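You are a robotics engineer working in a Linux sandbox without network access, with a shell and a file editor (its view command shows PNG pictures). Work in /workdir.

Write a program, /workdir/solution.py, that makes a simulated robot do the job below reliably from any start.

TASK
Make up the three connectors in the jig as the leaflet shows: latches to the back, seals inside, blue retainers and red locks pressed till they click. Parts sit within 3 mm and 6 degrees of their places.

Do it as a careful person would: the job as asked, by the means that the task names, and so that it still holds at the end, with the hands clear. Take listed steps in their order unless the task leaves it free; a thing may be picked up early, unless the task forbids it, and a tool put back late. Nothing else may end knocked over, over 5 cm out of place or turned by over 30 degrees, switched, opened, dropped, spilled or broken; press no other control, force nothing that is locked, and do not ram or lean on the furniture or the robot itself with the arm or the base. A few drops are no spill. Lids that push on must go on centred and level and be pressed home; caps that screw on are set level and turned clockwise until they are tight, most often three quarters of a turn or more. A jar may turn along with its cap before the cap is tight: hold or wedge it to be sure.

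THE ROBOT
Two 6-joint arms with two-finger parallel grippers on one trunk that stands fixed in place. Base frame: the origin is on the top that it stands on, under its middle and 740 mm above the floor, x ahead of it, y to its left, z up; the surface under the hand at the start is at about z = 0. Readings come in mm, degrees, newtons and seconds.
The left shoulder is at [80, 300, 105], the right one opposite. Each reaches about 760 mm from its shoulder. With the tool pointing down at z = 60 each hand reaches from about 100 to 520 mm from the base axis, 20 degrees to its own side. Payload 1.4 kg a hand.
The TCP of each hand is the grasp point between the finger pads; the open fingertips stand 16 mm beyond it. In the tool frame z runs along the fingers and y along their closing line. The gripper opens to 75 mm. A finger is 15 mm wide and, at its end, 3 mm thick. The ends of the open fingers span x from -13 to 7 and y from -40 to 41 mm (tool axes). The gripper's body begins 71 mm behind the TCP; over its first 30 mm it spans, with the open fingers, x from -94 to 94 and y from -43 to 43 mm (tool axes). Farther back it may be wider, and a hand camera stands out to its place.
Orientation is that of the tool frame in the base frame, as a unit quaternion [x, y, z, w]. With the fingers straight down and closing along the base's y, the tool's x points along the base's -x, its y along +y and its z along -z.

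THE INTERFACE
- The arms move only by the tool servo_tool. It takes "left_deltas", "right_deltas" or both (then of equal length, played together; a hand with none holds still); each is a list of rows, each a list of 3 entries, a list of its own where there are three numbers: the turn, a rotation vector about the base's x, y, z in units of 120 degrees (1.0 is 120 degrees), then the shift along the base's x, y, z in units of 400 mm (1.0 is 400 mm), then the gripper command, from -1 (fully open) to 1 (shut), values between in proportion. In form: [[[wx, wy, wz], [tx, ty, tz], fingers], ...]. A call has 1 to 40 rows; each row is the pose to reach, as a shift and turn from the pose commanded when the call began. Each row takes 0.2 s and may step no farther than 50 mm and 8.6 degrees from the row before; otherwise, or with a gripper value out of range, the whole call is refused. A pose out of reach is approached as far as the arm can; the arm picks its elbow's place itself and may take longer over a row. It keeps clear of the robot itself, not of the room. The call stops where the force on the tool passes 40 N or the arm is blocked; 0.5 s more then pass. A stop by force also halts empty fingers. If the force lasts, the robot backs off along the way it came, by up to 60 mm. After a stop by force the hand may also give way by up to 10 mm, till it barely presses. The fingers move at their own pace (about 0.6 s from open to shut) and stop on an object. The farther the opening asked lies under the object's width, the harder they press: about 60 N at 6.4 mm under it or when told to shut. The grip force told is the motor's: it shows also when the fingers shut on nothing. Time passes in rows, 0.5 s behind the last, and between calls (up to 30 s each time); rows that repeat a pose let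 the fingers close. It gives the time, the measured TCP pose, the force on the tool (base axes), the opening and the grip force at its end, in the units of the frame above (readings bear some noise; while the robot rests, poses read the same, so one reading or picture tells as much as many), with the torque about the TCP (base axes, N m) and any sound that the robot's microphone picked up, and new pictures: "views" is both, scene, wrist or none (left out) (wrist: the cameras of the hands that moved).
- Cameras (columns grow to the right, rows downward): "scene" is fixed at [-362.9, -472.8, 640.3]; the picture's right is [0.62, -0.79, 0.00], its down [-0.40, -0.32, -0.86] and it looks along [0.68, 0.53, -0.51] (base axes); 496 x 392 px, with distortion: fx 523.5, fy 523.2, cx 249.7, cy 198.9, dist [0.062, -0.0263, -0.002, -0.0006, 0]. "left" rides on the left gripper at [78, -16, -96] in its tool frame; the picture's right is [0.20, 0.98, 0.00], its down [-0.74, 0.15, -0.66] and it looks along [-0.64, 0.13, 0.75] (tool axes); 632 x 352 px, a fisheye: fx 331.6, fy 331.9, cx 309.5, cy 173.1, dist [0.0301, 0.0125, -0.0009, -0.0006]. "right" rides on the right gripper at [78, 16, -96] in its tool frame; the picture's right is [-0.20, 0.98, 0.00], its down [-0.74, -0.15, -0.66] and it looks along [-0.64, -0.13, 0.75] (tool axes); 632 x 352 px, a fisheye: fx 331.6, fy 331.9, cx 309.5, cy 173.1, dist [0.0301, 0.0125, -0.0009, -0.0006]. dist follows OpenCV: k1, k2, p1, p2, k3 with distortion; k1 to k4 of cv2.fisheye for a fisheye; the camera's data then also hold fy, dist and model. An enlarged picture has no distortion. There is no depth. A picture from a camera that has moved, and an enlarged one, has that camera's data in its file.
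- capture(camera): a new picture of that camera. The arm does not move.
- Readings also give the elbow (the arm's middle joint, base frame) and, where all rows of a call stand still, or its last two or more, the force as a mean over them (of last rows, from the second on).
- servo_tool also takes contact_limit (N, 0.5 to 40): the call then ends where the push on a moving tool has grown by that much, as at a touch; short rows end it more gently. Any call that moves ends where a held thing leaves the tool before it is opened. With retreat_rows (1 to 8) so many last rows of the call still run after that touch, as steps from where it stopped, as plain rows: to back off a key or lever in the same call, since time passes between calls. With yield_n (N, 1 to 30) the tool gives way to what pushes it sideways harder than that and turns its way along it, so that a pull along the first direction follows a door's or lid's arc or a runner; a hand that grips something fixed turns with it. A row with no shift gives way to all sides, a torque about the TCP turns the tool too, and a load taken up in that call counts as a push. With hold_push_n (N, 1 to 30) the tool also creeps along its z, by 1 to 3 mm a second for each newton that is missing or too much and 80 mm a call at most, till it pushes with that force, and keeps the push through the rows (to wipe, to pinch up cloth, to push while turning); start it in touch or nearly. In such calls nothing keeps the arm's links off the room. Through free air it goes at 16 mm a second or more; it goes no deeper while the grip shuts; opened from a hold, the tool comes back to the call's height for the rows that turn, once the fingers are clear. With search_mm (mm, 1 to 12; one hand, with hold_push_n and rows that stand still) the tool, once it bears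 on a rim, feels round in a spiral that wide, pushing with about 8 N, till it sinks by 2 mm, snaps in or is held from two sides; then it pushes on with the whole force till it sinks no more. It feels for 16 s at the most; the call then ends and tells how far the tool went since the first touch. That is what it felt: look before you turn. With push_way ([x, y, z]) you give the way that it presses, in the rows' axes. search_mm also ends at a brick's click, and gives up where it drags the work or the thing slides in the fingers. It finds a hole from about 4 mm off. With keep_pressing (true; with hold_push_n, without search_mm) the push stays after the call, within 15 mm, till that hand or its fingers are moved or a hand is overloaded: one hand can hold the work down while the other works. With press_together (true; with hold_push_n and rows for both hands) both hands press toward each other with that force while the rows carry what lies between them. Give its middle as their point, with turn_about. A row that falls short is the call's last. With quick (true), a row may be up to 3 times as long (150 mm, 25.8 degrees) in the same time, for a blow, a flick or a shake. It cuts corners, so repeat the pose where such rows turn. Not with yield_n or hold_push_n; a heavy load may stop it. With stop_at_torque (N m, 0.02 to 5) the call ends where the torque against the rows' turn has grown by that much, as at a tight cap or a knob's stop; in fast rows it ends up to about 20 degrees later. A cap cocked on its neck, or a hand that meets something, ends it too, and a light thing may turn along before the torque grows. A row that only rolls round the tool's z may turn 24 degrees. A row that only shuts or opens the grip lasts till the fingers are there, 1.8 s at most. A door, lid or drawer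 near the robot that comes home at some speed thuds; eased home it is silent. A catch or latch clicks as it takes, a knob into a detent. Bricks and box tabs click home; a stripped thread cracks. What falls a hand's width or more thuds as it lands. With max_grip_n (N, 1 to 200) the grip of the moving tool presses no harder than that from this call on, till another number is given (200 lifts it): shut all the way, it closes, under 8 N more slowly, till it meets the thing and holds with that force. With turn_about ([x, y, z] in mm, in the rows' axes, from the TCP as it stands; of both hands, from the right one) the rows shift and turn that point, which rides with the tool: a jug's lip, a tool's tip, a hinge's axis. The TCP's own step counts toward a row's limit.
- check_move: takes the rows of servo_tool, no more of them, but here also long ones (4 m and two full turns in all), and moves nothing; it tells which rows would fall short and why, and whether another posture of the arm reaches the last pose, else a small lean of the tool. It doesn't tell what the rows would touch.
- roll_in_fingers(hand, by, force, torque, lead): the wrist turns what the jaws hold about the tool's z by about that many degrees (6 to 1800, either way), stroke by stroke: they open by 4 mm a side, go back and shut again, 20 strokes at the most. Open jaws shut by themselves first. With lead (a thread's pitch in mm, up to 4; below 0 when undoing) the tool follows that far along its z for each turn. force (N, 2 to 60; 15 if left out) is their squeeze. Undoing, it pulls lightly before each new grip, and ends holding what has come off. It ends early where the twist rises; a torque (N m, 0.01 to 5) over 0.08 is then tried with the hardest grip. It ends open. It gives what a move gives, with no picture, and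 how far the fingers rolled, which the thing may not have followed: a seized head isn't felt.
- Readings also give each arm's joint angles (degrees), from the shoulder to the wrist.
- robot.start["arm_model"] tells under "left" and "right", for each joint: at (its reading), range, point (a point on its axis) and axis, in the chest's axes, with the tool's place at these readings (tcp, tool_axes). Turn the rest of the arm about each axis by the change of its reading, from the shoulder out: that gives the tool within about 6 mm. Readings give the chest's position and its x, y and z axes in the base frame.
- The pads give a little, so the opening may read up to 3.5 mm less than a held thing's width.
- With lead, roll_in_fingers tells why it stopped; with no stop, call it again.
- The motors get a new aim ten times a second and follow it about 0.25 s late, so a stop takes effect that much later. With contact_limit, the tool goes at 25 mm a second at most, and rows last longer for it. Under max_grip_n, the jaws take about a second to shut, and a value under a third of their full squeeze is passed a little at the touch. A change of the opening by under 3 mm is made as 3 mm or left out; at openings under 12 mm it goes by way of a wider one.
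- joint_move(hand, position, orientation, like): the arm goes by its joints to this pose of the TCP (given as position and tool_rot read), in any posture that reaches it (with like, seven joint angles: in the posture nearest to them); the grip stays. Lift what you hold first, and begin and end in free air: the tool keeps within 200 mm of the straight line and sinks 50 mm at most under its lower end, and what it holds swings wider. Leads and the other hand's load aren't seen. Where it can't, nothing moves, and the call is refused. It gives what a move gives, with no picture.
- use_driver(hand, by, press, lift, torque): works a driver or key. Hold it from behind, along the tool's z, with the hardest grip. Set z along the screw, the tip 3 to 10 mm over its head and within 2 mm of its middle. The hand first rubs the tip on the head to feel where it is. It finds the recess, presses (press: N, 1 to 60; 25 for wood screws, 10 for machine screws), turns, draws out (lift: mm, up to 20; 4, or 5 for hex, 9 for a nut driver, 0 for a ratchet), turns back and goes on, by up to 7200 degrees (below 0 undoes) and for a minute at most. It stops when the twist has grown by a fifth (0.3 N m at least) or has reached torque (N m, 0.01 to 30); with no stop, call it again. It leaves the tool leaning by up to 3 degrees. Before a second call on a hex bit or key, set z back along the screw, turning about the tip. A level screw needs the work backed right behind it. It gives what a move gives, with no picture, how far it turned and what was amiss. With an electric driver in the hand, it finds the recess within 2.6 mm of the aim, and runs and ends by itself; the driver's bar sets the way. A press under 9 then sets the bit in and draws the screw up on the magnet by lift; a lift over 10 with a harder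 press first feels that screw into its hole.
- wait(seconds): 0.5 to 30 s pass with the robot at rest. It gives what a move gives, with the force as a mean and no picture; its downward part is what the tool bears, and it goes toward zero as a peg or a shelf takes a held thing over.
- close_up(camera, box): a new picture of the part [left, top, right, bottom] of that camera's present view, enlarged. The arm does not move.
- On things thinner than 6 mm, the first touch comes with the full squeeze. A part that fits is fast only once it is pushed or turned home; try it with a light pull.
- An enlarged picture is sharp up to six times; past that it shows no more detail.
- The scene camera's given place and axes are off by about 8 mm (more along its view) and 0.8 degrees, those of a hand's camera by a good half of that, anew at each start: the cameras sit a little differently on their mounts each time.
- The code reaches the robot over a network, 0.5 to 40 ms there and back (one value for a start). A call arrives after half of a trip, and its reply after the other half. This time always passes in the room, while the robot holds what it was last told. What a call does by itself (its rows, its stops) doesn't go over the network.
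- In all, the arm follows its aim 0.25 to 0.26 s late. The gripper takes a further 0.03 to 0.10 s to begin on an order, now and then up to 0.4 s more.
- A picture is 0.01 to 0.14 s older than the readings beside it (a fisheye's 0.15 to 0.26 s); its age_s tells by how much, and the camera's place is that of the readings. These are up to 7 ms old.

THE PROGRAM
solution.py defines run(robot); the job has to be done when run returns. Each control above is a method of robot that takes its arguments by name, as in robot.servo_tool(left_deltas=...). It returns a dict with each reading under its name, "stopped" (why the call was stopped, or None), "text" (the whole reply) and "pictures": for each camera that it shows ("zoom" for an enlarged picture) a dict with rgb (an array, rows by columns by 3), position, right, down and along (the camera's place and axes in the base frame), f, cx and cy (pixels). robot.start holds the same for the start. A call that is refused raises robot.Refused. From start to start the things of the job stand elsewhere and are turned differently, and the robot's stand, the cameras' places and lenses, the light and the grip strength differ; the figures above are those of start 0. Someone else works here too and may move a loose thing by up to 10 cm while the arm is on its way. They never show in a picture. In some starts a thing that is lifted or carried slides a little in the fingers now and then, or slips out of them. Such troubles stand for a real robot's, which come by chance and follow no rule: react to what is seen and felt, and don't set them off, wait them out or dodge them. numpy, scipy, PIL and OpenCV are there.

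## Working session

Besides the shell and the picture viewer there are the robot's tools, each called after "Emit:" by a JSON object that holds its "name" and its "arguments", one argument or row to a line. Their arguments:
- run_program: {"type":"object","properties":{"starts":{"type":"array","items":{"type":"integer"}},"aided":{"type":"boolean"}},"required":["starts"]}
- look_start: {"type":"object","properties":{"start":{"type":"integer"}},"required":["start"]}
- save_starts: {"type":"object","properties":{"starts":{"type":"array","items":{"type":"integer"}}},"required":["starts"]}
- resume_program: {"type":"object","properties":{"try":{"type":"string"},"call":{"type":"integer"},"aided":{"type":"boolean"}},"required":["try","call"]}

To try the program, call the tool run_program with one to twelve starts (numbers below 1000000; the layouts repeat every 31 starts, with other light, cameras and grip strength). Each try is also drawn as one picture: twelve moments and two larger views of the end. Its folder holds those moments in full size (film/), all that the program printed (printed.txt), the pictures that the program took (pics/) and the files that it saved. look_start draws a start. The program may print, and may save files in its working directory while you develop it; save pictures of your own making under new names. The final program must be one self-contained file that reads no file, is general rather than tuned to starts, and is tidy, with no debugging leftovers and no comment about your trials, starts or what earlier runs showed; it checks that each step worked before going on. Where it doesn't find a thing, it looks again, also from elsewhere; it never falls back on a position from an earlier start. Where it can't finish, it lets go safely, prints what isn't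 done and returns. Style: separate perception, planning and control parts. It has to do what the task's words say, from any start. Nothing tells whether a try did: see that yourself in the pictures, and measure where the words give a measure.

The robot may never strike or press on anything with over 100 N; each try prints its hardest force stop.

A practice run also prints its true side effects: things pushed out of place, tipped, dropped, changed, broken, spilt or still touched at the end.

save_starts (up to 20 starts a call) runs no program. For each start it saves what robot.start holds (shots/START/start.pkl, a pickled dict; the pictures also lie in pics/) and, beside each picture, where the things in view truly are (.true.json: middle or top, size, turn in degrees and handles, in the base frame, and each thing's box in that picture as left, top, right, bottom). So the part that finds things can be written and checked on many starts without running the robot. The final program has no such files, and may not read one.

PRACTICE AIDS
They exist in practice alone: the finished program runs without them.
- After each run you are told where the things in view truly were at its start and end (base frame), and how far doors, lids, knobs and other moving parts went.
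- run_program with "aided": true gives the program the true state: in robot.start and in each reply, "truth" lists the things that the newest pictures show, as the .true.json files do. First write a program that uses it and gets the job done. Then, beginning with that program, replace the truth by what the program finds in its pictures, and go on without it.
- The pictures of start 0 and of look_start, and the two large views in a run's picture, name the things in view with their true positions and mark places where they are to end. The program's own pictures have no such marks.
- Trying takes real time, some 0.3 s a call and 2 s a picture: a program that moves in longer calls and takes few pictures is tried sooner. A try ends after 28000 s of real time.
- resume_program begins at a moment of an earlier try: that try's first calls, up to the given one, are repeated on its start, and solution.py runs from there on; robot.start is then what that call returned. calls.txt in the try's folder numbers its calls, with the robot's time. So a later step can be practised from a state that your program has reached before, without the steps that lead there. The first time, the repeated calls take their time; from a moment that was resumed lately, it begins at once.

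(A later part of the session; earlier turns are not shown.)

```bash
cd /workdir; cat dev/p6_arm.py dev/p7_bench.py
```

```text
# ========================================================================================= control

class Trouble(Exception):
    """A step did not go as planned."""


class Arm:
    """Moves one arm along paths of joint readings, and takes its camera's pictures."""
    STIFFNESS = np.array([80.0, 80.0, 80.0, 10.0, 10.0, 10.0])      # N m per radian
    LAG = np.array([0.25, 0.48, 0.40, 0.42, 0.47, 0.44])            # how far friction holds a joint back
    EASE = (0.3, 0.55, 0.75, 0.88, 0.95, 1.0)

    def __init__(self, robot, name):
        self.robot, self.name = robot, name
        self.model = ArmModel(robot.start, name)
        self.chain = self.model.chain
        self.lens = View(robot.start["pictures"][name])
        self.clicks = 0
        self.read(robot.start)
        self.aim, self.lead, self.synced = self.joints, np.zeros(6), False
        self.grip, self.gains, self.calibrated = -1.0, 1.0, False

    def read(self, reply):
        self.reply, self.opening = reply, reply[self.name + "_width"]
        self.clicks += any(word in str(reply.get("heard", "")) for word in ("snap", "click"))
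        angles = np.array(reply[self.name + "_joint angles"])[Chain.JOINTS]
        finer = self.chain.solve(read_tool(reply, self.name), angles)
        self.joints = angles if finer is None else finer

    @property
    def hand(self):
        return self.model.hand(self.joints)

    def sync(self):
        """Make the commanded pose a known one. The hand has to be in free air."""
        tool = self.chain.forward(self.joints)
        quaternion = Rotation.from_matrix(tool[:3, :3]).as_quat()
        try:
            reply = self.robot.joint_move(hand=self.name, position=tool[:3, 3].tolist(), orientation=quaternion.tolist(),
                                          like=np.insert(self.joints, 2, 0.0).tolist())
        except self.robot.Refused:
            return
        self.aim, self.synced = self.joints, True
        self.read(reply)

    def rows(self, aims, grip):
        """The aims as the robot's rows. Each turn is taken the way round that follows from the one before."""
        origin, last, rows = self.chain.forward(self.aim), np.zeros(3), []
        for aim in aims:
            shift, spin = difference(self.chain.forward(aim), origin)
            last = min((spin, spin - 360 * unit(spin), spin + 360 * unit(spin)), key=lambda other: length(other - last))
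            rows.append([(last / 120).tolist(), (shift / 400).tolist(), grip])
        return {self.name + "_deltas": rows}

    def allows(self, route, grip):
        """Whether the robot would go through the postures without meeting itself or a joint's end."""
        aims = [aim for a, b in zip([self.aim] + route, route) for aim in joint_line(a, b, 6.0)[1:]]
        picks = np.unique(np.linspace(0, len(aims) - 1, 40).round().astype(int))
        try:
            return "fall short" not in self.robot.check_move(**self.rows([aims[i] for i in picks], grip))["text"]
        except self.robot.Refused:
            return False

    def permits(self, postures, opening):
        """Whether the robot would go through the postures, coming from above."""
        above = [np.r_[folded(joints[0])[:5], joints[5]] for joints in (self.aim, postures[0])]
        return self.allows(above + postures, 1 - min(opening, 75) / 37.5)

    def play(self, aims, hold=1, **options):
        """Command the joints through the aims, one row to each unless they lie far apart."""
        aims = [row for a, b in zip([self.aim] + aims, aims) for row in self.rows_between(a, b, 1.1)] + [aims[-1]] * hold
        for first in range(0, len(aims), 22):
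            batch = aims[first:first + 22]
            self.read(self.robot.servo_tool(**self.rows(batch, self.grip), **options))
            self.aim = batch[-1]
            if self.reply["stopped"] or "out of reach" in self.reply["text"]:
                self.aim, self.synced = self.joints, False
                raise Trouble(f"the {self.name} arm was stopped: {self.reply['stopped'] or 'out of reach'}")

    def follow(self, path, pace=1.0, **options):
        """Move through postures, with each joint's aim ahead of it by its lag."""
        aims, last = [self.aim], self.joints
        for joints in path:
            self.lead = np.where(np.abs(joints - last) > 0.12, self.LAG * np.sign(joints - last), self.lead)
            aims += self.rows_between(aims[-1], joints + self.lead, pace)
            last = joints
        self.play(aims[1:], **options)

    def rows_between(self, start, goal, pace):
        tools = [self.chain.forward(joints) for joints in np.linspace(start, goal, 5)]
        size = max(max(length(shift) / 36, length(spin) / 7) for shift, spin in map(difference, tools[1:], tools))
        return list(np.linspace(start, goal, 2 + int(4 * size / pace))[1:])

    def reach(self, hand, seed=None):
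        joints = self.model.solve(hand, self.joints if seed is None else seed, margin=0.5)
        if joints is None:
            raise Trouble(f"a pose is out of the {self.name} arm's reach")
        return joints

    def slide(self, hand, step=8.0, **options):
        """Move the fingers along a straight line."""
        start = self.hand
        shift, spin = difference(hand, start)
        path = [self.joints]
        for share in np.linspace(0, 1, 2 + int(max(length(shift), 2 * length(spin)) / step))[1:]:
            path.append(self.reach(nudged(start, share * shift, share * spin), path[-1]))
        self.follow(path[1:], **options)

    def settle(self, hand, point, tolerance=0.6, way=-Z, tries=4):
        """Ease the hand down to a pose, till a point of it lies within the tolerance, sideways.

        Friction leaves a joint at a known lag only after a fair move, so each joint takes a run-up.
        """
        goal = self.reach(hand)
        travel = goal - self.reach(nudged(hand, -12 * way), goal)
        signs = np.where(np.abs(travel) > 0.3, np.sign(travel), (1, 1, 1, 1, 1, 1))
        if abs(travel[4]) <= 0.3:
            swing = self.chain.jacobian(goal)[1][:3]
            signs[4] = -signs[0] * np.sign(swing[:, 0] @ swing[:, 4])
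        travel = signs * np.maximum(np.abs(travel), 1.8)
        self.lead = self.LAG * signs
        for _ in range(tries):
            run_up = self.rows_between(self.aim, goal - travel, 0.6) + [goal - travel]
            self.play(run_up + [goal + self.lead - (1 - share) * travel for share in self.EASE])
            miss = apply(hand, point) - apply(self.hand, point)
            if length(np.cross(miss, way)) < tolerance and abs(miss @ way) < 1.2:
                break
            self.lead = self.lead + 0.6 * (goal - self.joints)

    def descend(self, hand):
        """Go on down from a settled pose, in one smooth move."""
        start, goal = self.aim, self.reach(hand) + self.lead
        count = max(4, int(length(hand[:3, 3] - self.hand[:3, 3]) / 3.5))
        shares = 1 - np.linspace(1, 0, count + 1)[1:] ** 1.5
        self.play([start + share * (goal - start) for share in shares])

    def push(self, hand, point, force):
        """Aim at a pose, and so far beyond it that a point of the hand presses with a force (a vector, in N)."""
        joints = self.reach(hand)
        jacobian = self.chain.jacobian(joints)[1]
        lever = hand[:3, :3] @ point
        torques = (np.degrees(jacobian[:3].T @ force) + jacobian[3:].T @ np.cross(lever, force)) / 1000
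        self.play(self.rows_between(self.aim, joints + self.lead + np.degrees(torques / self.STIFFNESS), 0.15))

    def over(self, hand, point):
        """How far a point of the hand is above where it would be at a pose."""
        return float(apply(self.hand, point)[2] - apply(hand, point)[2])

    def set_fingers(self, opening, squeeze=200):
        self.grip = float(np.clip(1 - opening / 37.5, -1, 1))
        self.play([self.aim], hold=6 if squeeze < 200 else 3, max_grip_n=squeeze)

    def view_of(self, picture):
        view = View(picture, gains=self.gains)
        finer = self.chain.solve(view.frame @ inverse(self.model.given_mount), self.joints)
        view.joints = self.joints = self.joints if finer is None else finer
        view.frame = self.model.camera(self.joints)
        view.blockers = [(fingers_shape(self.opening), self.hand, 0.8)]
        return view

    def look(self):
        return self.view_of(self.robot.capture(camera=self.name)["pictures"][self.name])

    def zoom(self, point, radius):
        """An enlarged picture of what lies within a radius of a point."""
        lens = self.lens
        lens.frame = self.model.camera(self.joints)
        half = float(np.clip(radius * lens.scale(point), 30, lens.size.min() / 2 - 1))
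        middle = np.clip(lens.project(point)[0], half, lens.size - half - 0.5)
        reply = self.robot.close_up(camera=self.name, box=np.r_[middle - half, middle + half].tolist())
        return self.view_of(reply["pictures"]["zoom"])


class Bench:
    """The two arms at the work place: safe travel, calibration and the search for the parts."""

    def __init__(self, robot):
        self.arms = {name: Arm(robot, name) for name in ("left", "right")}
        self.scene = Scene([arm.model.base for arm in self.arms.values()])
        self.rng = np.random.default_rng(0)
        self.views = []

    def other(self, arm):
        return next(other for other in self.arms.values() if other is not arm)

    def obstacles(self, arm, skip=None):
        other = self.other(arm)
        return self.scene.obstacles(other.model.balls(other.joints, 75)[-9:], skip)

    def clearance(self, arm, skip=None, load=(), floor=0.0):
        """A function of the joints: the gap to the obstacles, and to a level that the hand is to stay over."""
        obstacles = self.obstacles(arm, skip)

        def gap(joints):
            balls = arm.model.balls(joints, arm.opening, load)
            return min(obstacles.clearance(balls), (balls[:, 2] - balls[:, 3]).min() - floor)
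        return gap

    def access(self, arm, skip=None):
        return Access(arm.model, self.obstacles(arm, skip), arm.permits)

    def travel(self, arm, joints, skip=None, load=(), floor=32.0):
        if not arm.synced:
            arm.sync()
        for route in routes(arm.joints, joints, self.clearance(arm, skip, load, floor), self.rng):
            if arm.allows(route, arm.grip):
                return arm.follow(route, pace=0.7 if len(load) else 1.0)
        raise Trouble(f"no free way for the {arm.name} arm")

    def visit(self, arm, joints, floor=32.0):
        """Go to a posture to look from, if that can be done."""
        try:
            if self.clearance(arm)(joints) > 15 and arm.permits([joints], arm.opening):
                self.travel(arm, joints, floor=floor)
                return True
        except Trouble:
            pass
        return False

    def park(self, arm):
        if np.abs(arm.joints - folded(-35)).max() > 4:
            self.travel(arm, folded(-35))

    def see(self, view, skip=None):
        """Let a view know the things that may hide others in it."""
        view.blockers += [(shape, frame, 0.4) for shape, frame in self.scene.things(skip) if shape is not LEAFLET]
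        return view

    def prepare(self):
        """Fold the arms, learn where the fingers are in their cameras, then find the jig and the leaflet."""
        for arm in self.arms.values():
            arm.sync()
            arm.follow([folded(arm.joints[0])])
            self.find_fingers(arm)
        for arm in self.arms.values():
            views = self.swing(arm, range(100, -81, -30), folded)
            jig = max(map(find_jig, views), key=lambda fit: fit.score * min(fit.support, 90))
            if jig.score > 0.75:
                self.scene.jig = pose((*jig.frame[:2, 3], PLATE_TOP), turn(Z, heading(jig.frame[:3, 0])))
                self.scene.leaflet = find_leaflet(views, self.scene.jig).frame
                self.calibrate(arm)
                for view in views:
                    view.frame = arm.model.camera(view.joints)
                    view.blockers = [(view.blockers[0][0], arm.model.hand(view.joints), 0.8)]
                self.scene.leaflet = find_leaflet(views, self.scene.jig).frame
                self.scene.spots = bare_spots(views, self.scene.jig)
                return
            arm.follow([folded(-35)])
        raise Trouble("the jig was not found")

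    def find_fingers(self, arm):
        for swing in (-35, -15, -55, 10):
            arm.follow([folded(swing)])
            view = arm.zoom(apply(arm.hand, FINGERTIP), 56)
            view.frame, view.blockers = arm.model.given_mount, []
            fingers = find_fingers(view, arm.opening)
            if fingers.score > 0.85:
                arm.model.mount = arm.model.camera_on_hand = inverse(fingers.frame) @ view.frame
                arm.gains = colour_gains(view, fingers)
                return
        raise Trouble(f"the {arm.name} camera does not show the fingers")

    def swing(self, arm, swings, posture):
        views = []
        for swing in swings:
            arm.follow([posture(swing)])
            views.append(arm.look())
        return views

    def calibrate(self, arm):
        """Look at the jig from postures that differ widely, and fit the arm's model to what is seen."""
        scene, first = self.scene, not self.other(arm).calibrated
        self.park(self.other(arm))
        farthest = max(300, length(scene.jig[:2, 3] - arm.model.base[:2]) - 150)
        postures = viewpoints(arm.model, scene.jig[:3, 3], (200, farthest), self.clearance(arm, floor=55), self.rng, 40, 28)
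        visited, sightings = [folded(0) + 300], []
        while postures and len(sightings) < 9 and len(visited) < 18:
            postures.sort(key=lambda joints: min(length((joints - old) * (1, 1, 1, 1, 1, 0.5)) for old in visited))
            visited.append(postures.pop())
            if not self.visit(arm, visited[-1], floor=55):
                continue
            fit = find_jig(arm.look()) if len(sightings) < 3 else Fit(JIG, scene.jig, 1.0)
            if fit.score > 0.6:
                view = arm.zoom(apply(fit.frame, JIG.middle), 135)
                fit = track(view, JIG, fit.frame, 10, (10, 3), depths=(-6, 0, 6))
                if fit.score > 0.85:
                    sightings.append((view.joints, inverse(view.frame) @ fit.frame))
                    scene.jig, misfits = calibrate(arm.model, sightings, scene.jig, not first)
        if len(sightings) < 4 or np.median(misfits) > 3:
            raise Trouble(f"the {arm.name} arm could not be calibrated")
        arm.calibrated = True

    def inspect(self, arm, kinds, farthest, leaning, rejected):
        """Look for patches of the parts' colours in the camera's view, and enlarge those that are new."""
        scene, wide = self.scene, arm.look()
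        wide.blockers += [(shape, frame, 0) for shape, frame in scene.things()]
        hidden = wide.covered(3)
        hidden[int(0.84 * wide.size[1]):] = True
        for kind in kinds:
            shape = SHAPES[kind][0]
            for place in blobs(wide, shape.colour, 20 if kind == "housing" else 7, (60, 4000), hidden):
                sizes = [size for size in range(3) if (kind, size) not in scene.seated]
                if (length(place - wide.eye) > farthest or not wide.holds(wide.project(place)[0], 8)
                        or sum(length(place - old) < 20 for old in rejected) >= 2
                        or all((kind, size) in scene.parts for size in sizes)):
                    continue
                fit = identify(self.see(arm.zoom(place, 48)), kind, place, 22, sizes, leaning)
                if convincing(fit):
                    scene.enter((kind, SHAPES[kind].index(fit.shape)), fit.frame)
                else:
                    rejected.append(place)

    def survey(self, wanted):
        """Search with one arm and then the other, from more and more postures, till the parts are found."""
        def missing():
            return sorted({part[0] for part in wanted if part not in self.scene.parts})

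        first, second = sorted(self.arms.values(), key=lambda arm: not arm.calibrated)
        for arm, posture, farthest, leaning in ((first, "sideways", 400, False), (first, "ahead", 480, False),
                                                (first, "backways", 480, True), (first, "far", 620, True),
                                                (second, "sideways", 480, False), (second, "ahead", 620, True)):
            rejected = []
            for swing in sorted(range(-90, 111, 25), reverse=arm.joints[0] > 10):
                if not missing():
                    return
                self.enlist(arm)
                if self.visit(arm, np.r_[swing, LOOKOUTS[posture]]):
                    self.inspect(arm, missing(), farthest, leaning, rejected)

    def enlist(self, arm):
        """Get an arm ready for work, with the other one out of its way."""
        self.park(self.other(arm))
        if not arm.calibrated:
            self.calibrate(arm)
```

```bash
cd /workdir; cat dev/p2_kin.py dev/p5_plan.py
```

```text
# ======================================================================================== planning

class Chain:
    """The six turning joints of one arm."""
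    JOINTS = [0, 1, 3, 4, 5, 6]

    def __init__(self, start, hand):
        model = start["arm_model"][hand]
        chest = pose(start["chest position"], np.array(start["chest axes"]).T)
        self.home = np.array(model["at"])[self.JOINTS]
        self.limits = np.array(model["range"])[self.JOINTS]
        self.points = apply(chest, np.array(model["point"])[self.JOINTS])
        self.axes = unit(np.array(model["axis"])[self.JOINTS] @ chest[:3, :3].T)
        self.tool = chest @ pose(model["tcp"], Rotation.from_matrix(np.array(model["tool_axes"]).T).as_matrix())
        self.mirror = -np.sign(self.axes[0, 2])
        self.cross = np.cross(np.eye(3)[None], self.axes[:, None])

    def links(self, joints):
        """How each link has moved from its place at the start."""
        angles = np.radians(joints - self.home)[:, None, None]
        rots = np.eye(3) + np.sin(angles) * self.cross + (1 - np.cos(angles)) * self.cross @ self.cross
        frames, frame = [], np.eye(4)
        for rot, point in zip(rots, self.points):
            frame = frame @ pose(point - rot @ point, rot)
            frames.append(frame)
        return np.array(frames)

    def forward(self, joints):
        return self.links(joints)[-1] @ self.tool

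    def jacobian(self, joints):
        """The tool's pose, and its shift and turn for a degree of each joint."""
        links = self.links(joints)
        tool = links[-1] @ self.tool
        axes = np.einsum("jab,jb->ja", links[:, :3, :3], self.axes)
        points = np.einsum("jab,jb->ja", links[:, :3, :3], self.points) + links[:, :3, 3]
        return tool, np.c_[np.radians(np.cross(axes, tool[:3, 3] - points)), axes].T

    def solve(self, goal, seed):
        """The joints near the seed that reach the goal, or None."""
        joints, gain = np.array(seed, float), np.array([1, 1, 1, 4, 4, 4.0])
        for _ in range(30):
            tool, jacobian = self.jacobian(joints)
            error = np.concatenate(difference(goal, tool)) * gain
            if length(error) < 0.01:
                return joints
            jacobian = jacobian * gain[:, None]
            step = np.linalg.solve(jacobian.T @ jacobian + 0.02 * np.eye(6), jacobian.T @ error)
            joints += step * min(1.0, 25 / np.abs(step).max())
        return None


class ArmModel:
    """An arm as it truly is: its chain, its stand, the offsets of its joint readings and its camera's mount."""

    def __init__(self, start, hand):
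        self.chain = Chain(start, hand)
        self.base = self.chain.points[0]
        self.given_mount = inverse(read_tool(start, hand)) @ View(start["pictures"][hand]).frame
        self.mount = self.camera_on_hand = self.given_mount
        self.offsets, self.stand = np.zeros(6), np.eye(4)

    def camera(self, joints):
        return self.stand @ self.chain.forward(joints + self.offsets) @ self.mount

    def hand(self, joints):
        return self.camera(joints) @ inverse(self.camera_on_hand)

    def solve(self, hand, seed=None, margin=4.0):
        """The joint readings that put the fingers at a pose, at least a margin within their limits."""
        tool = inverse(self.stand) @ hand @ self.camera_on_hand @ inverse(self.mount)
        wrist = apply(tool, WRIST) - self.base
        if np.hypot(*wrist[:2]) < 60 or length(wrist) > 610:
            return None
        if seed is None:
            roll = wrap(heading(tool[:3, 1]) - 90 - heading(wrist))
            seed = np.array([-heading(wrist) * self.chain.mirror, 20, 110, 50, 90, roll * self.chain.mirror])
        joints = self.chain.solve(tool, seed + self.offsets)
        if joints is None:
            return None
        joints = wrap(joints - self.offsets)
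        return joints if self.freedom(joints) >= margin else None

    def freedom(self, joints):
        return float(np.minimum(joints - self.chain.limits[:, 0], self.chain.limits[:, 1] - joints).min())

    def balls(self, joints, opening, load=()):
        """Balls (x, y, z, radius) that cover the hand, the points of its load and the links from the elbow on."""
        links = self.stand @ self.chain.links(joints + self.offsets)
        hand = links[-1] @ self.chain.tool @ self.mount @ inverse(self.camera_on_hand)
        points = np.einsum("jab,jb->ja", links[:, :3, :3], self.chain.points) + links[:, :3, 3]
        limb = np.vstack([np.linspace(points[2], points[3], 6), points[4:], apply(hand, WRIST * (1, 1, 0.7))])
        local = np.vstack([hand_balls(round(opening)), *(np.r_[point, 0.0] for point in load)])
        return np.vstack([np.c_[apply(hand, local[:, :3]), local[:, 3]], np.c_[limb, np.full(len(limb), 46.0)]])


def read_tool(reply, hand):
    return pose(reply[hand + "_position"], Rotation.from_quat(reply[hand + "_tool_rot"]).as_matrix())


def calibrate(model, sightings, jig, fixed):
    """Fit the joint offsets, the mount and the stand to sightings (joints, the jig in the camera's frame).

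    Returns the jig's pose, which is fitted too unless it is fixed, and each sighting's misfit in mm.
    """
    def unpack(values):
        model.offsets = values[:6]
        model.mount = nudged(model.camera_on_hand, values[6:9], values[9:12], FINGERTIP)
        model.stand = nudged(np.eye(4), values[12:15], (*values[15:17], 0), model.base)
        return pose((*(jig[:2, 3] + values[17:19]), PLATE_TOP), turn(Z, heading(jig[:3, 0]) + values[19]))

    def misfits(frame):
        return np.array([np.concatenate(difference(model.camera(joints) @ seen, frame)) * (1, 1, 1, 2.5, 2.5, 2.5)
                         for joints, seen in sightings])

    spread = np.r_[1.0, 1.0, 1.0, 3.0, 3.0, 5.0, np.full(3, 1.5), np.full(3, 0.6), 3.0, 3.0, 2.0, 0.6, 0.6,
                   np.array([40, 40, 10]) * (0.005 if fixed else 1)]
    result = least_squares(lambda values: np.r_[misfits(unpack(values)).ravel() / 0.6, values / spread],
                           np.zeros(20), loss="soft_l1", f_scale=2.0)
    frame = unpack(result.x)
    return jig if fixed else frame, np.linalg.norm(misfits(frame), axis=1)


@lru_cache(maxsize=None)
def hand_balls(opening):
    """Balls on the fingers, the gripper's body and the camera, in the hand's frame."""
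    balls = []
    for z in (15, 12, 9, 6, 2, -3, -9, -16, -25, -36, -48, -58):
        far = np.interp(-z, (-15, -2, 36, 54, 62), (-5, -16, -42, -75, -105))
        thick, radius = np.interp(-z, (-15, 11, 62), (2.5, 7.3, 29)), 1.0 + (15 - z) * 0.07
        for x in np.linspace(far + 0.5, 6.5, 2 + int((7 - far) / (3 + 2 * radius))):
            balls += [(x, side * (opening / 2 + y), z, radius) for side in (-1, 1) for y in (1.0, thick - 0.5)]
    balls += [(x, y, -82, 17) for x in range(-90, 1, 18) for y in (-32, -11, 11, 32)]
    balls += [(x, y, -100, 27) for x in (25, 55, 80) for y in (-20, 20)]
    return np.array(balls)


class Obstacles:
    """The table top and a set of boxes."""

    def __init__(self, placed, balls):
        boxes = [(frame @ pose((low + high) / 2), (high - low) / 2) for blocks, frame in placed for low, high in blocks]
        boxes += [(pose(ball[:3]), np.full(3, 0.85 * ball[3])) for ball in balls]
        self.centres = np.array([frame[:3, 3] for frame, _ in boxes])
        self.rots = np.array([frame[:3, :3] for frame, _ in boxes])
        self.halves = np.array([half for _, half in boxes])

    def distances(self, points, which=slice(None)):
        beyond = np.abs((points[None] - self.centres[which, None]) @ self.rots[which]) - self.halves[which, None]
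        return np.linalg.norm(np.maximum(beyond, 0), axis=2) + np.minimum(beyond.max(axis=2), 0)

    def clearance(self, balls, table=True):
        """The smallest gap that the balls leave, up to 30 mm."""
        near = self.distances(balls[::8, :3]).min(axis=1) < 130
        gaps = self.distances(balls[:, :3], near) - balls[:, 3]
        return float(min(gaps.min(initial=30.0), (balls[:, 2] - balls[:, 3]).min() if table else 30.0))


def joint_line(start, goal, step=2.0):
    return list(np.linspace(start, goal, 2 + int(np.abs(goal - start).max() / step)))


def folded(swing):
    """The joints of a posture with the hand high up and near its own base."""
    return np.array([swing, -18.0, 113.0, 83.0, 90.0, 0.0])


LOOKOUTS = {"sideways": (-18, 113, 83, 90, -70), "backways": (-18, 113, 83, 90, 70),
            "ahead": (-12, 95, 83, 90, 0), "far": (12, 72, 83, 90, 0)}      # the joints after the first


def routes(start, goal, clearance, rng, margin=14.0):
    """Yield lists of postures from start to goal between which the arm stays clear."""
    margins = [min(margin, clearance(end) - 1.0) for end in (start, goal)]

    def free(a, b):
        for joints in joint_line(a, b, 2.5):
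            need = min(margin, *(least + 0.5 * np.abs(joints - end).max() for least, end in zip(margins, (start, goal))))
            if clearance(joints) < need:
                return False
        return True

    def drawn_in(joints, share):
        return joints + share * (folded(joints[0]) - joints) * (1, 1, 1, 1, 1, 0)

    shares = [(0, 0), (0.2, 0.2), (0.5, 0.5), (1, 1)] + [rng.uniform(0, 1, 2) for _ in range(40)]
    for attempt, (first, second) in enumerate(shares):
        vias = [drawn_in(start, first), drawn_in(goal, second)]
        if attempt > 3:
            vias = [via + rng.uniform((-15, -5, -15, -5, -10, -15), (15, 8, 5, 3, 10, 15)) for via in vias]
        route = [start, *vias, goal]
        if all(free(a, b) for a, b in zip(route, route[1:])):
            yield route[1:]


def viewpoints(model, target, distances, clearance, rng, count, margin):
    """Random clear postures from which the camera sees a point beyond the fingertips."""
    postures = []
    for _ in range(60 * count):
        rot = turn(rng.normal(0, 14, 3) * (1, 1, 0), 1.0) @ turn(Z, rng.uniform(0, 360)) @ DOWN
        sight = model.camera_on_hand[:3, :3] @ unit(np.array([rng.uniform(-0.15, 0.15), -0.27, 1.0]))
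        origin = target - rot @ (model.camera_on_hand[:3, 3] + sight * rng.uniform(*distances))
        joints = model.solve(pose(origin, rot))
        if joints is not None and clearance(joints) >= margin:
            postures.append(joints)
            if len(postures) == count:
                break
    return postures


class Scene:
    """What is known of the work place. A part is named by its kind and size."""

    def __init__(self, bases):
        self.fixed = [(ROBOT_STAND, np.eye(4))] + [(ARM_FOOT, pose((*base[:2], 0))) for base in bases]
        self.bases, self.jig, self.leaflet = bases, None, None
        self.parts, self.seated, self.spots = {}, set(), []

    def enter(self, part, frame):
        """Note a loose part. One that was taken for it before is then of another size."""
        shape = shape_of(part)
        for other in [other for other in self.parts if other[0] == part[0] and other not in self.seated]:
            if length(apply(self.parts[other], shape_of(other).middle) - apply(frame, shape.middle)) < 9:
                del self.parts[other]
        spare = [(part[0], size) for size in range(3) if (part[0], size) not in self.parts]
        if part in self.parts and spare:
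            self.parts[min(spare, key=lambda other: abs(other[1] - part[1]))] = self.parts[part]
        self.parts[part] = frame

    def things(self, skip=None):
        fixtures = [(shape, frame) for shape, frame in ((JIG, self.jig), (LEAFLET, self.leaflet)) if frame is not None]
        return fixtures + [(shape_of(part), frame) for part, frame in self.parts.items() if part != skip]

    def obstacles(self, balls, skip=None):
        return Obstacles(self.fixed + [(shape.blocks, frame) for shape, frame in self.things(skip)], balls)

    def receiver(self, part):
        """The shape and pose of what takes a part."""
        housing = ("housing", part[1])
        return (JIG, self.jig) if part == housing else (shape_of(housing), self.parts[housing])

    def seat(self, part):
        return self.receiver(part)[1] @ seat_in_receiver(part)


class Grasp:
    """The hand's pose in a part's frame, the width between the fingers there, and what speaks against it."""

    def __init__(self, rot, on_part, on_hand, width, cost):
        self.frame = pose(on_part - rot @ on_hand, rot)
        self.width, self.opening, self.cost = width, width + 14, cost


def grasps(part, frame, to_insert):
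    """The ways to take a part that lies at a pose, either to insert it or only to move it."""
    kind, shape = part[0], shape_of(part)
    wide, deep = (shape.high - shape.low)[:2]
    if kind == "lock":
        up = np.sign(frame[2, 1]) * Y
        facing = np.array([-Z, np.cross(up, Z), -up]).T
        if to_insert:
            return [Grasp(facing @ turn(Y, tilt), LOCK_HEAD, (-3.0, 0, 12.7), wide, 28 - tilt) for tilt in (28, 20)]
        sides = [(facing @ turn(Z, yaw), LOCK_HEAD - 3.2 * up, wide, 0) for yaw in (0, 180)]
    else:
        tips = {"housing": 22.0, "seal": 5.2 if to_insert else 3.0, "retainer": PLUG + 1.5}[kind]
        sides = [(turn(Z, yaw) @ DOWN, tips * Z, wide, 0) for yaw in (90, 270)]
        if kind == "housing" or not to_insert:
            sides += [(turn(Z, yaw) @ DOWN, np.array([0, shape.middle[1], tips]), deep, 10) for yaw in (0, 180)]
    return [Grasp(rot @ turn(Y, tilt), point, (0.5 - np.sign(tilt) * 4.5, 0, 16), width, cost + abs(tilt))
            for tilt in ((0,) if to_insert else (0, 20, -20)) for rot, point, width, cost in sides]


def twins(part):
    """The turns of a part that make no difference to it."""
    return [np.eye(4)] if part[0] == "housing" else [np.eye(4), pose(rot=turn(Z, 180))]


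class Access:
    """Judges poses of one hand. permits tells whether the robot would take the arm through some postures."""

    def __init__(self, model, obstacles, permits):
        self.model, self.obstacles, self.permits = model, obstacles, permits

    def discomfort(self, hand, opening, lift=LIFT):
        """How awkward it is to come straight down to a pose of the hand; infinite where that can't be done."""
        joints, cost = None, 0.0
        for height, least in ((0, 0.0), (lift / 3, 0.5), (lift, 3.0)):
            joints = self.model.solve(nudged(hand, height * Z), joints, margin=2.5)
            if joints is None:
                return np.inf
            gap = self.obstacles.clearance(self.model.balls(joints, opening), table=height > 0)
            if gap < least:
                return np.inf
            cost = max(cost, 4 * max(0, 3 - gap) + 1.5 * max(0, 12 - self.model.freedom(joints)))
        inward = (self.model.base - hand[:3, 3]) * (1, 1, 0)
        if near_body(hand[:3, 3], [self.model.base]):
            way = [self.model.solve(nudged(hand, height * Z + 4 * unit(inward)), joints, 0) for height in (lift, lift / 2, -3)]
            if any(joints is None for joints in way) or not self.permits(way, opening):
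                return np.inf
        return cost + 0.1 * max(0, length(inward) - 330) + 0.1 * max(0, 190 - length(inward))


def near_body(point, bases):
    return min(length((point - axis)[:2]) for axis in [*bases, np.zeros(3)]) < 190


def plan_fetch(scene, part, accesses, shunned):
    """Choose the arm and the grasp for a part, and where to set it down first if it can't go straight in.

    accesses are by arm; shunned counts the failures so far by (arm, index of the grasp).
    """
    frame, seat, shape = scene.parts[part], scene.seat(part), shape_of(part)

    def at(name, place, grasp):
        return accesses[name].discomfort(place @ grasp.frame, grasp.opening)

    @lru_cache(maxsize=None)
    def at_seat(name, index):
        grasp = grasps(part, frame, True)[index]
        upright = Grasp(turn(Z, 90) @ DOWN, shape.high * Z, (0, 0, 5), grasp.width, 0) if part[0] == "lock" else grasp
        return min(at(name, nudged(seat, 8 * Z) @ twin, upright) for twin in twins(part))

    def ways_in(place):
        return [(at_seat(name, index) + grasp.cost + at(name, place, grasp), name, index, grasp)
                for name in accesses for index, grasp in enumerate(grasps(part, place, True))
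                if np.isfinite(at_seat(name, index))]

    def detour(spot):
        return 30 + 0.03 * (length(spot - frame[:3, 3]) + length(spot - seat[:3, 3]))

    plans = [(cost + 25 * shunned[name, index], name, index, grasp, None) for cost, name, index, grasp in ways_in(frame)]
    lifts = []
    if min((plan[0] for plan in plans), default=np.inf) > 30:
        lifts = [(at(name, frame, grasp) + grasp.cost + 25 * shunned[name, -1 - index], name, -1 - index, grasp)
                 for name in accesses for index, grasp in enumerate(grasps(part, frame, False))]
        lifts = sorted((lift for lift in lifts if np.isfinite(lift[0])), key=lambda lift: lift[0])[:4]
    usual = turn(X, 90 * np.sign(frame[2, 1]) if part[0] == "lock" else 0)
    anywhere = next(iter(accesses.values())).obstacles
    for spot in sorted(scene.spots, key=detour) if lifts else ():
        if min((plan[0] for plan in plans), default=np.inf) < detour(spot) + lifts[0][0] + 10:
            break
        if anywhere.distances(spot[None] + 10 * Z).min() < 50 or near_body(spot, scene.bases):
            continue
        for yaw in range(0, 360, 30):
            place = resting(shape, turn(Z, yaw) @ usual, spot)
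            onward = min((way[0] for way in ways_in(place)), default=np.inf)
            if onward < 25:
                plans += [(cost + at(name, place, grasp) + 2 * onward + detour(spot), name, index, grasp, place)
                          for cost, name, index, grasp in lifts]
    plans = [plan for plan in plans if np.isfinite(plan[0])]
    return min(plans, key=lambda plan: plan[0])[1:] if plans else None
```

```bash
cd /workdir; cat dev/p3_vision.py dev/p4_find.py
```

```text
# ====================================================================================== perception

class View:
    """A picture with its camera. The frame is the camera's pose: x right, y down, z along."""

    def __init__(self, picture, frame=None, gains=1.0):
        self.rgb = np.minimum(picture["rgb"] * gains, 255).astype(np.float32)
        axes = np.array([picture["right"], picture["down"], picture["along"]], float).T
        self.frame = pose(picture["position"], Rotation.from_matrix(axes).as_matrix()) if frame is None else frame
        self.focal = np.array([picture["f"], picture.get("fy", picture["f"])])
        self.centre = np.array([picture["cx"], picture["cy"]])
        self.model, self.dist = picture.get("model"), np.array(picture.get("dist", ()), float)
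        self.size = np.array(self.rgb.shape[1::-1])
        self.smooth = cv2.GaussianBlur(self.rgb, (0, 0), 0.9)
        self.blockers, self.cache = [], {}

    @property
    def eye(self):
        return self.frame[:3, 3]

    def project(self, points):
        local = apply(inverse(self.frame), np.atleast_2d(points))
        flat = local[:, :2] / np.maximum(local[:, 2:], 1e-3)
        k = self.dist
        if self.model == "fisheye":
            angle = np.arctan2(np.linalg.norm(local[:, :2], axis=1), local[:, 2]).clip(0, 1.6)[:, None]
            flat = unit(local[:, :2]) * angle * (1 + sum(k[i] * angle ** (2 * i + 2) for i in range(4)))
        elif self.model:
            x, y = flat.T
            r2 = np.minimum(x * x + y * y, 1.5)
            gain = 1 + k[0] * r2 + k[1] * r2 ** 2 + k[4] * r2 ** 3
            flat = np.c_[x * gain + 2 * k[2] * x * y + k[3] * (r2 + 2 * x * x),
                         y * gain + 2 * k[3] * x * y + k[2] * (r2 + 2 * y * y)]
        return flat * self.focal + self.centre

    def rays(self, pixels):
        flat = (np.atleast_2d(pixels).astype(float) - self.centre) / self.focal
        if self.model:
            undo = cv2.fisheye.undistortPoints if self.model == "fisheye" else cv2.undistortPoints
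            flat = undo(flat[:, None], np.eye(3), self.dist)[:, 0]
        return unit(np.c_[flat, np.ones(len(flat))]) @ self.frame[:3, :3].T

    def on_level(self, pixels, height):
        rays = self.rays(pixels)
        return self.eye + rays * ((height - self.eye[2]) / np.minimum(rays[:, 2:], -1e-3))

    def holds(self, pixels, border=0):
        return ((pixels >= border) & (pixels <= self.size - 1 - border)).all(axis=-1)

    def scale(self, point):
        """Pixels to the millimetre at a point."""
        pixels = self.project([point, point + self.frame[:3, 0], point + self.frame[:3, 1]])
        return float(np.linalg.norm(pixels[1:] - pixels[0], axis=1).mean())

    def blocked(self, points):
        hidden = np.zeros(len(points), bool)
        for shape, frame, margin in self.blockers:
            back = inverse(frame)
            hidden |= shape.hides(apply(back, points), apply(back, self.eye), margin)
        return hidden

    def covered(self, grow):
        """The pixels that show the blockers, and so many more around them."""
        mask = sum(silhouette(self, shape, frame) for shape, frame, _ in self.blockers)
        return cv2.dilate(mask, np.ones((2 * grow + 1,) * 2, np.uint8)) > 0

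    def tint(self, colour):
        """How much each pixel looks like the colour, from 0 to 1."""
        if colour not in self.cache:
            self.cache[colour] = likeness(self.smooth, colour)
        return self.cache[colour]


def ramp(value, zero, one):
    return np.clip((value - zero) / (one - zero), 0, 1)


def likeness(rgb, colour):
    red, green, blue = np.moveaxis(np.log(rgb + 6), -1, 0)
    warm, cool, light = red - green, blue - green, rgb.max(axis=-1)
    if colour == "orange":
        share = ramp(warm, 0.15, 0.35) * ramp(cool, -0.2, -0.4)
    elif colour == "red":
        share = ramp(warm, 0.25, 0.5) * ramp(cool, -0.4, -0.2)
    elif colour == "blue":
        share = ramp(cool, 0.1, 0.22) * ramp(cool - warm, 0.2, 0.4)
    elif colour == "slate":
        share = ramp(cool, -0.06, 0.06) * ramp(cool - warm, 0.1, 0.3)
    elif colour == "green":
        share = ramp(warm, -0.08, -0.16) * ramp(cool, 0.03, -0.04)
    elif colour == "white":
        share = ramp(warm, -0.16, -0.06) * ramp(warm, 0.35, 0.22) * ramp(cool, -0.5, -0.35) * ramp(light, 55, 90)
    else:
        share = ramp(np.abs(warm), 0.2, 0.1) * ramp(light, 110, 80)
    return share.astype(np.float32)


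def sample(image, pixels):
    flat = pixels.astype(np.float32).reshape(len(pixels), -1, 2)
    values = cv2.remap(image, flat, None, cv2.INTER_LINEAR, borderMode=cv2.BORDER_REPLICATE)
    return values.reshape(pixels.shape[:-1] + image.shape[2:])


class Outline:
    """Points on the edges of a shape that a view should show, with their normals in the picture."""

    def __init__(self, view, shape, frame, step=9.0):
        eye = apply(inverse(frame), view.eye)
        spacing = step / view.scale(view.eye + view.rays(view.size / 2)[0] * length(eye - shape.middle))
        index, share = shape.samples(max(spacing, 0.5))
        local, tangent, across, shows, contour = shape.on_edges(index, share, eye)
        points = apply(frame, local)
        pixels = view.project(points)
        along = view.project(apply(frame, local + 0.1 * tangent)) - pixels
        keep = shows & view.holds(pixels, 3) & (np.linalg.norm(along, axis=1) > 0.025 * step / spacing)
        keep[keep] = ~shape.hides(local[keep], eye) & ~view.blocked(points[keep])
        self.index, self.share, self.local, self.pixels = index[keep], share[keep], local[keep], pixels[keep]
        self.along = unit(along[keep])
        normal = self.along[:, ::-1] * (1, -1)
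        outward = view.project(apply(frame, self.local + 0.1 * across[keep])) - self.pixels
        self.normal = normal * np.sign((normal * outward).sum(axis=1, keepdims=True) + 1e-12)
        beyond = self.local + 0.4 * across[keep]
        beyond += unit(beyond - eye) * 2 * length(shape.high - shape.low)
        self.rim = (contour & shape.outline[index])[keep] & ~shape.hides(beyond, eye, 0.0)
        soft = ~contour[keep] & shape.soft[self.index]
        self.weight = shape.weight[self.index] * np.where(self.rim, 1.0, np.where(soft, 0.08, 0.6))

    def __len__(self):
        return len(self.index)


def edge_candidates(view, outline, colour, reach):
    """Along each normal: where the picture has edges (offsets in pixels) and how fit each one is."""
    steps = np.arange(-reach - 4, reach + 5, dtype=float)
    line = outline.pixels[:, None] + outline.normal[:, None] * steps[None, :, None]
    profile = sum(sample(view.smooth, line + outline.along[:, None] * s) for s in (-2, 0, 2)) / 3
    slope = (profile[:, 2:] - profile[:, :-2]) / 2
    grey = slope.mean(axis=2, keepdims=True)
    strength = np.sqrt(grey[..., 0] ** 2 + 2 * ((slope - grey) ** 2).sum(axis=2))
    before, peak, after = strength[:, 2:-4], strength[:, 3:-3], strength[:, 4:-2]
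    offsets = steps[4:-4] + np.clip((after - before) / (2 * (2 * peak - before - after) + 1e-6), -0.5, 0.5)
    contrast = peak / (profile[:, 4:-4].mean(axis=2) + 40)
    fitness = ((peak >= before) & (peak > after)) * ramp(contrast, 0.008, 0.05)
    like = likeness(profile, colour)
    inside, outside = like[:, 1:-7], like[:, 7:-1]
    rim = 0.1 + 0.9 * inside * (1 - 0.6 * outside)
    return offsets, fitness * np.where(outline.rim[:, None], rim, 1.0)


class Fit:
    """A shape's pose as found in pictures; score is the share of its edges that were found."""

    def __init__(self, shape, frame, score=0.0, support=0.0):
        self.shape, self.frame, self.score, self.support = shape, frame, score, support


def refine(views, shape, start, reach=(14, 6, 3), slack=(10.0, 6.0), prior=None):
    """Move a shape till its edges lie on those of the pictures; slack is the prior's (mm, degrees)."""
    prior = start if prior is None else prior
    stiffness = 1 / np.concatenate([np.broadcast_to(s, 3) for s in slack]) ** 2
    frame, score, support = start, 0.0, 0.0
    for span in reach:
        sets = []
        for view in views:
            outline = Outline(view, shape, frame)
            if len(outline) > 5:
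                sets.append((view, outline, *edge_candidates(view, outline, shape.colour, span)))
        if not sets:
            return Fit(shape, frame)
        for sigma in np.geomspace(span / 2, max(span / 6, 0.7), 5):
            pivot = apply(frame, shape.middle)
            error = np.r_[pivot - apply(prior, shape.middle), difference(frame, prior)[1]]
            normal, pull = np.diag(stiffness), -stiffness * error
            found = support = 0.0
            for view, outline, offsets, fitness in sets:
                points = apply(frame, outline.local)
                pixels = view.project(points)
                gaps = offsets - ((pixels - outline.pixels) * outline.normal).sum(axis=1)[:, None]
                odds = fitness * np.exp(-0.5 * (gaps / sigma) ** 2)
                total = odds.sum(axis=1)
                gap = (odds * gaps).sum(axis=1) / (total + 1e-9)
                trust = 0.15 * outline.weight * total / (total + 0.15) / sigma ** 2
                rate = np.stack([((view.project(points + 0.1 * axis) - pixels) * outline.normal).sum(axis=1)
                                 for axis in np.eye(3)], axis=1) / 0.1
                jacobian = np.c_[rate, np.radians(np.cross(points - pivot, rate))]
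                normal += jacobian.T @ (jacobian * trust[:, None])
                pull += jacobian.T @ (trust * gap)
                near = (fitness * np.exp(-0.5 * (gaps / 1.5) ** 2)).max(axis=1)
                found += (outline.weight * ramp(near, 0.05, 0.3)).sum()
                support += outline.weight.sum()
            step = np.linalg.solve(normal, pull)
            frame, score = nudged(frame, step[:3], step[3:], pivot), found / support
    if shape.colour == "red":
        score -= 2 * max(overflow(view, shape, frame) for view in views)
    return Fit(shape, frame, score, support)


def overflow(view, shape, frame):
    """The share of a band round a shape that has the shape's colour too."""
    inner = cv2.dilate(silhouette(view, shape, frame), np.ones((11, 11), np.uint8))
    band = cv2.dilate(inner, np.ones((15, 15), np.uint8)) > inner
    return float((view.tint(shape.colour)[band] > 0.5).mean()) if band.any() else 0.0


def silhouette(view, shape, frame, shrink=1):
    mask = np.zeros(tuple(view.size[::-1] // shrink), np.uint8)
    for corners in shape.corners:
        pixels = (view.project(apply(frame, corners)).clip(-4000, 4000) + 0.5) / shrink - 0.5
        cv2.fillConvexPoly(mask, cv2.convexHull(np.round(pixels * 8).astype(np.int32)), 1, shift=3)
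    return mask


def edge_maps(view, shrink):
    """Edge strength of the reduced picture across each of eight directions."""
    if shrink not in view.cache:
        small = cv2.resize(view.smooth, tuple(view.size // shrink), interpolation=cv2.INTER_AREA)
        small = np.log(small + 25)
        small = 2.0 * small - 1.4 * small.mean(axis=2, keepdims=True)
        dx, dy = (cv2.Sobel(small, cv2.CV_32F, *order, scale=1 / 8) for order in ((1, 0), (0, 1)))
        full = np.sqrt((dx ** 2 + dy ** 2).sum(axis=2)) + 1e-6
        maps = []
        for angle in np.arange(8) * np.pi / 8:
            part = np.linalg.norm(dx * np.cos(angle) + dy * np.sin(angle), axis=2)
            strength = (ramp(full, 0.01, 0.08) * (part / full) ** 6).astype(np.float32)
            maps.append(cv2.GaussianBlur(strength, (0, 0), 0.9))
        view.cache[shrink] = maps
    return view.cache[shrink]


def sweep(view, shape, guess, radius):
    """Slide a shape across the picture, by up to radius mm, to where edges and colour fit best."""
    middle = apply(guess, shape.middle)
    scale = view.scale(middle)
    shrink = int(np.clip(round(scale * 0.7), 1, 6))
    blockers, view.blockers = view.blockers, []
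    outline = Outline(view, shape, guess, 2.5 * shrink)
    view.blockers = blockers
    if len(outline) < 10:
        return Fit(shape, guess)
    reach = int(radius * scale / shrink) + 1
    pad = reach + 4
    key = (shape.colour, shrink, pad)
    if key not in view.cache:
        tint = cv2.resize(view.tint(shape.colour), tuple(view.size // shrink), interpolation=cv2.INTER_AREA)
        view.cache[key] = [np.pad(m, pad) for m in edge_maps(view, shrink) + [tint]]
    maps = view.cache[key]

    def window(image, pixel):
        column, row = np.round(pixel).astype(int) + pad
        return image[row - reach:row + reach + 1, column - reach:column + reach + 1]

    total = np.zeros((2 * reach + 1,) * 2, np.float32)
    bins = np.round(np.arctan2(outline.normal[:, 1], outline.normal[:, 0]) * 8 / np.pi).astype(int) % 8
    for pixel, normal, direction, weight, rim in zip((outline.pixels + 0.5) / shrink - 0.5, outline.normal, bins,
                                                     outline.weight, outline.rim):
        total += weight * window(maps[direction], pixel)
        if rim:
            total += weight * 0.5 * (window(maps[8], pixel - 2 * normal) - 0.7 * window(maps[8], pixel + 2 * normal))
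    row, column = np.unravel_index(total.argmax(), total.shape)
    ray = view.rays(view.project(middle) + np.array([column - reach, row - reach]) * shrink)[0]
    shift = view.eye + ray * length(middle - view.eye) - middle
    return Fit(shape, nudged(guess, shift), float(total.max() / (outline.weight.sum() + 5)))


def best(fits, count=1):
    return sorted(fits, key=lambda fit: -fit.score)[:count]


def find_fingers(view, opening):
    """Where the fingers truly are, in a view whose frame is the camera's given place on the hand."""
    shape = fingers_shape(opening)
    shape.middle = FINGERTIP
    rough = [sweep(view, shape, pose(unit(FINGERTIP - view.eye) * depth), 12) for depth in range(-21, 22, 3)]
    return best(refine([view], shape, fit.frame, (10, 6, 3, 3), (15, 0.6), np.eye(4)) for fit in best(rough, 3))[0]


def colour_gains(view, fingers):
    """The gains that give the fingers their known grey, and so take out a camera's colour cast."""
    inside = cv2.erode(silhouette(view, fingers.shape, fingers.frame), np.ones((9, 9), np.uint8)) > 0
    gains = np.exp((0.0, 0.0, -0.07) - np.median(np.log(view.smooth + 6)[inside] - np.log(view.smooth[inside][:, 1:2] + 6), axis=0))
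    return gains / gains.min()


def blobs(view, colour, height, areas, hidden=None):
    """The places, on a level, of the patches of a colour whose area (square mm) is in a range."""
    mask = view.tint(colour) > 0.5
    if hidden is not None:
        mask &= ~hidden
    count, _, stats, centres = cv2.connectedComponentsWithStats(mask.astype(np.uint8))
    places = []
    for label in range(1, count):
        if stats[label, cv2.CC_STAT_AREA] >= 12 and view.rays(centres[label])[0, 2] < -0.25:
            place = view.on_level(centres[label], height)[0]
            if areas[0] < stats[label, cv2.CC_STAT_AREA] / view.scale(place) ** 2 < areas[1]:
                places.append(place)
    return places


def find_jig(view):
    """The jig in a wide view, from pairs of patches that lie as far apart as two of its nests."""
    rough = []
    for a, b in permutations(blobs(view, "slate", PLATE_TOP + NEST_RIM, (400, 3500))[:12], 2):
        for first, second in combinations(NESTS, 2):
            stretch = (second - first) / length(b - a)
            if abs(stretch - 1) < 0.2:
                rot = turn(Z, heading(b - a))
                origin = view.eye + (a - view.eye) * stretch - rot @ (first, 0, NEST_RIM - 3)
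                rough.append(sweep(view, JIG, pose(origin, rot), 10))
    fits = [refine([view], JIG, fit.frame, (12, 8, 5, 3, 3), (30, 6)) for fit in best(rough, 4)]
    return best(fits + [Fit(JIG, np.eye(4))])[0]


def track(view, shape, guess, radius, slack, depths=(0,), yaws=(0,)):
    """Find a shape near a guessed pose. Depths and yaws are further guesses to start from."""
    middle = apply(guess, shape.middle)
    rough = [sweep(view, shape, nudged(guess, unit(middle - view.eye) * depth, Z * yaw, middle), radius)
             for depth in depths for yaw in yaws]
    starts = [fit.frame for fit in best(rough, 3)] + [guess]
    return best(refine([view], shape, start, (12, 6, 3, 3), slack, guess) for start in starts)[0]


def table_map(views, points):
    """For each point on the table: 1 if a view shows bare table there, -1 if all show else, 0 if none sees it."""
    bare, seen = np.zeros(points.shape[:2], bool), np.zeros(points.shape[:2], bool)
    for view in views:
        pixels = view.project(points.reshape(-1, 3)).reshape(*points.shape[:2], 2)
        shown = view.holds(pixels) & (sample(view.covered(4).astype(np.float32), pixels) == 0) & (pixels[..., 1] < 0.84 * view.size[1])
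        bare |= shown & (sample(view.tint("green"), pixels) > 0.5)
        seen |= shown
    return (2.0 * bare - seen).astype(np.float32)


def find_leaflet(views, jig, cell=3.0):
    """The leaflet behind the jig: a straight edge of its width, with bare table before and beside it."""
    template = np.zeros((int(90 / cell), int(450 / cell)), np.float32)
    front, side = int(12 / cell), int(15 / cell)
    template[:front] = 1.0
    template[front:3 * front, :side] = template[front:3 * front, -side:] = 4.0
    template[front:, side:-side] = -0.4
    template[front:2 * front, side:-side] = -1.0
    xs, ys = np.meshgrid(np.arange(-450, 450, cell), np.arange(40, 480, cell))
    grid = np.stack([xs, ys, 0 * xs], axis=-1)
    level = pose((*jig[:2, 3], 0), jig[:3, :3])
    wide = np.stack(np.meshgrid(np.arange(-660, 660, cell), np.arange(-660, 660, cell), [0.0]), axis=-1)[:, :, 0]
    chart, fits = table_map(views, apply(level, wide)), []
    for yaw in np.arange(-45, 45.1, 1.0):
        turned = sample(chart, (grid @ turn(Z, yaw).T + 660)[..., :2] / cell)
        scores = cv2.matchTemplate(turned, template, cv2.TM_CCORR) / np.abs(template).sum()
        row, column = np.unravel_index(scores.argmax(), scores.shape)
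        foot = grid[row + front, column + template.shape[1] // 2]
        fits.append(Fit(LEAFLET, level @ pose(rot=turn(Z, yaw)) @ pose(foot, turn(X, -LEAFLET_LEAN)), scores.max()))
    return best(fits)[0]


def resting(shape, rot, place):
    """The pose of a shape that touches the table, turned so, with its middle over a place."""
    frame = pose(rot=rot)
    return pose((*(place - apply(frame, shape.middle))[:2], -apply(frame, shape.points)[:, 2].min()), rot)


def identify(view, kind, place, radius, sizes=range(3), leaning=False):
    """The part of a kind that lies about a place: on its usual face, or else in any attitude."""
    usual = turn(X, 90 if kind == "lock" else 0)
    attitudes = [usual]
    if leaning:
        attitudes = [turn(turn(Z, way) @ X, tilt) @ usual for tilt in (15, 35) for way in range(0, 360, 45)]
        attitudes += [turn(axis, angle) @ usual for axis, angle in ((X, 0), (X, 90), (X, -90), (X, 180), (Y, 90), (Y, -90))]
    rough = [sweep(view, SHAPES[kind][size], resting(SHAPES[kind][size], turn(Z, yaw) @ rot, place), radius)
             for size in sizes for rot in attitudes
             for yaw in range(0, 360 if kind in ("housing", "lock") else 180, 15 if leaning else 10)]
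    fits = []
    for size in sizes:
        for fit in best((fit for fit in rough if fit.shape is SHAPES[kind][size]), 8 if leaning else 3):
            middle = apply(fit.frame, fit.shape.middle)
            prior = resting(fit.shape, fit.frame[:3, :3], middle)
            slack = ((10, 10, 5), 10) if leaning else ((10, 10, 1.5), (1, 1, 10))
            fits.append(refine([view], fit.shape, fit.frame, (10, 6, 4, 3), slack, prior))
    return best(fits)[0]


def convincing(fit, leniency=0.0):
    return fit.score > (0.72 if fit.shape.colour == "white" else 0.85) - leniency and fit.support > 25


def bare_spots(views, jig, cell=5.0):
    """Places about the jig where the views show nothing but table within 40 mm."""
    xs, ys = np.meshgrid(np.arange(-400, 400, cell), np.arange(-250, 150, cell))
    grid = apply(pose((*jig[:2, 3], 0), jig[:3, :3]), np.stack([xs, ys, 0 * xs], axis=-1))
    bare = cv2.distanceTransform(np.pad(table_map(views, grid) > 0, 1).astype(np.uint8), cv2.DIST_L2, 5)[1:-1, 1:-1]
    return list(grid[::6, ::6][bare[::6, ::6] * cell > 40])
```

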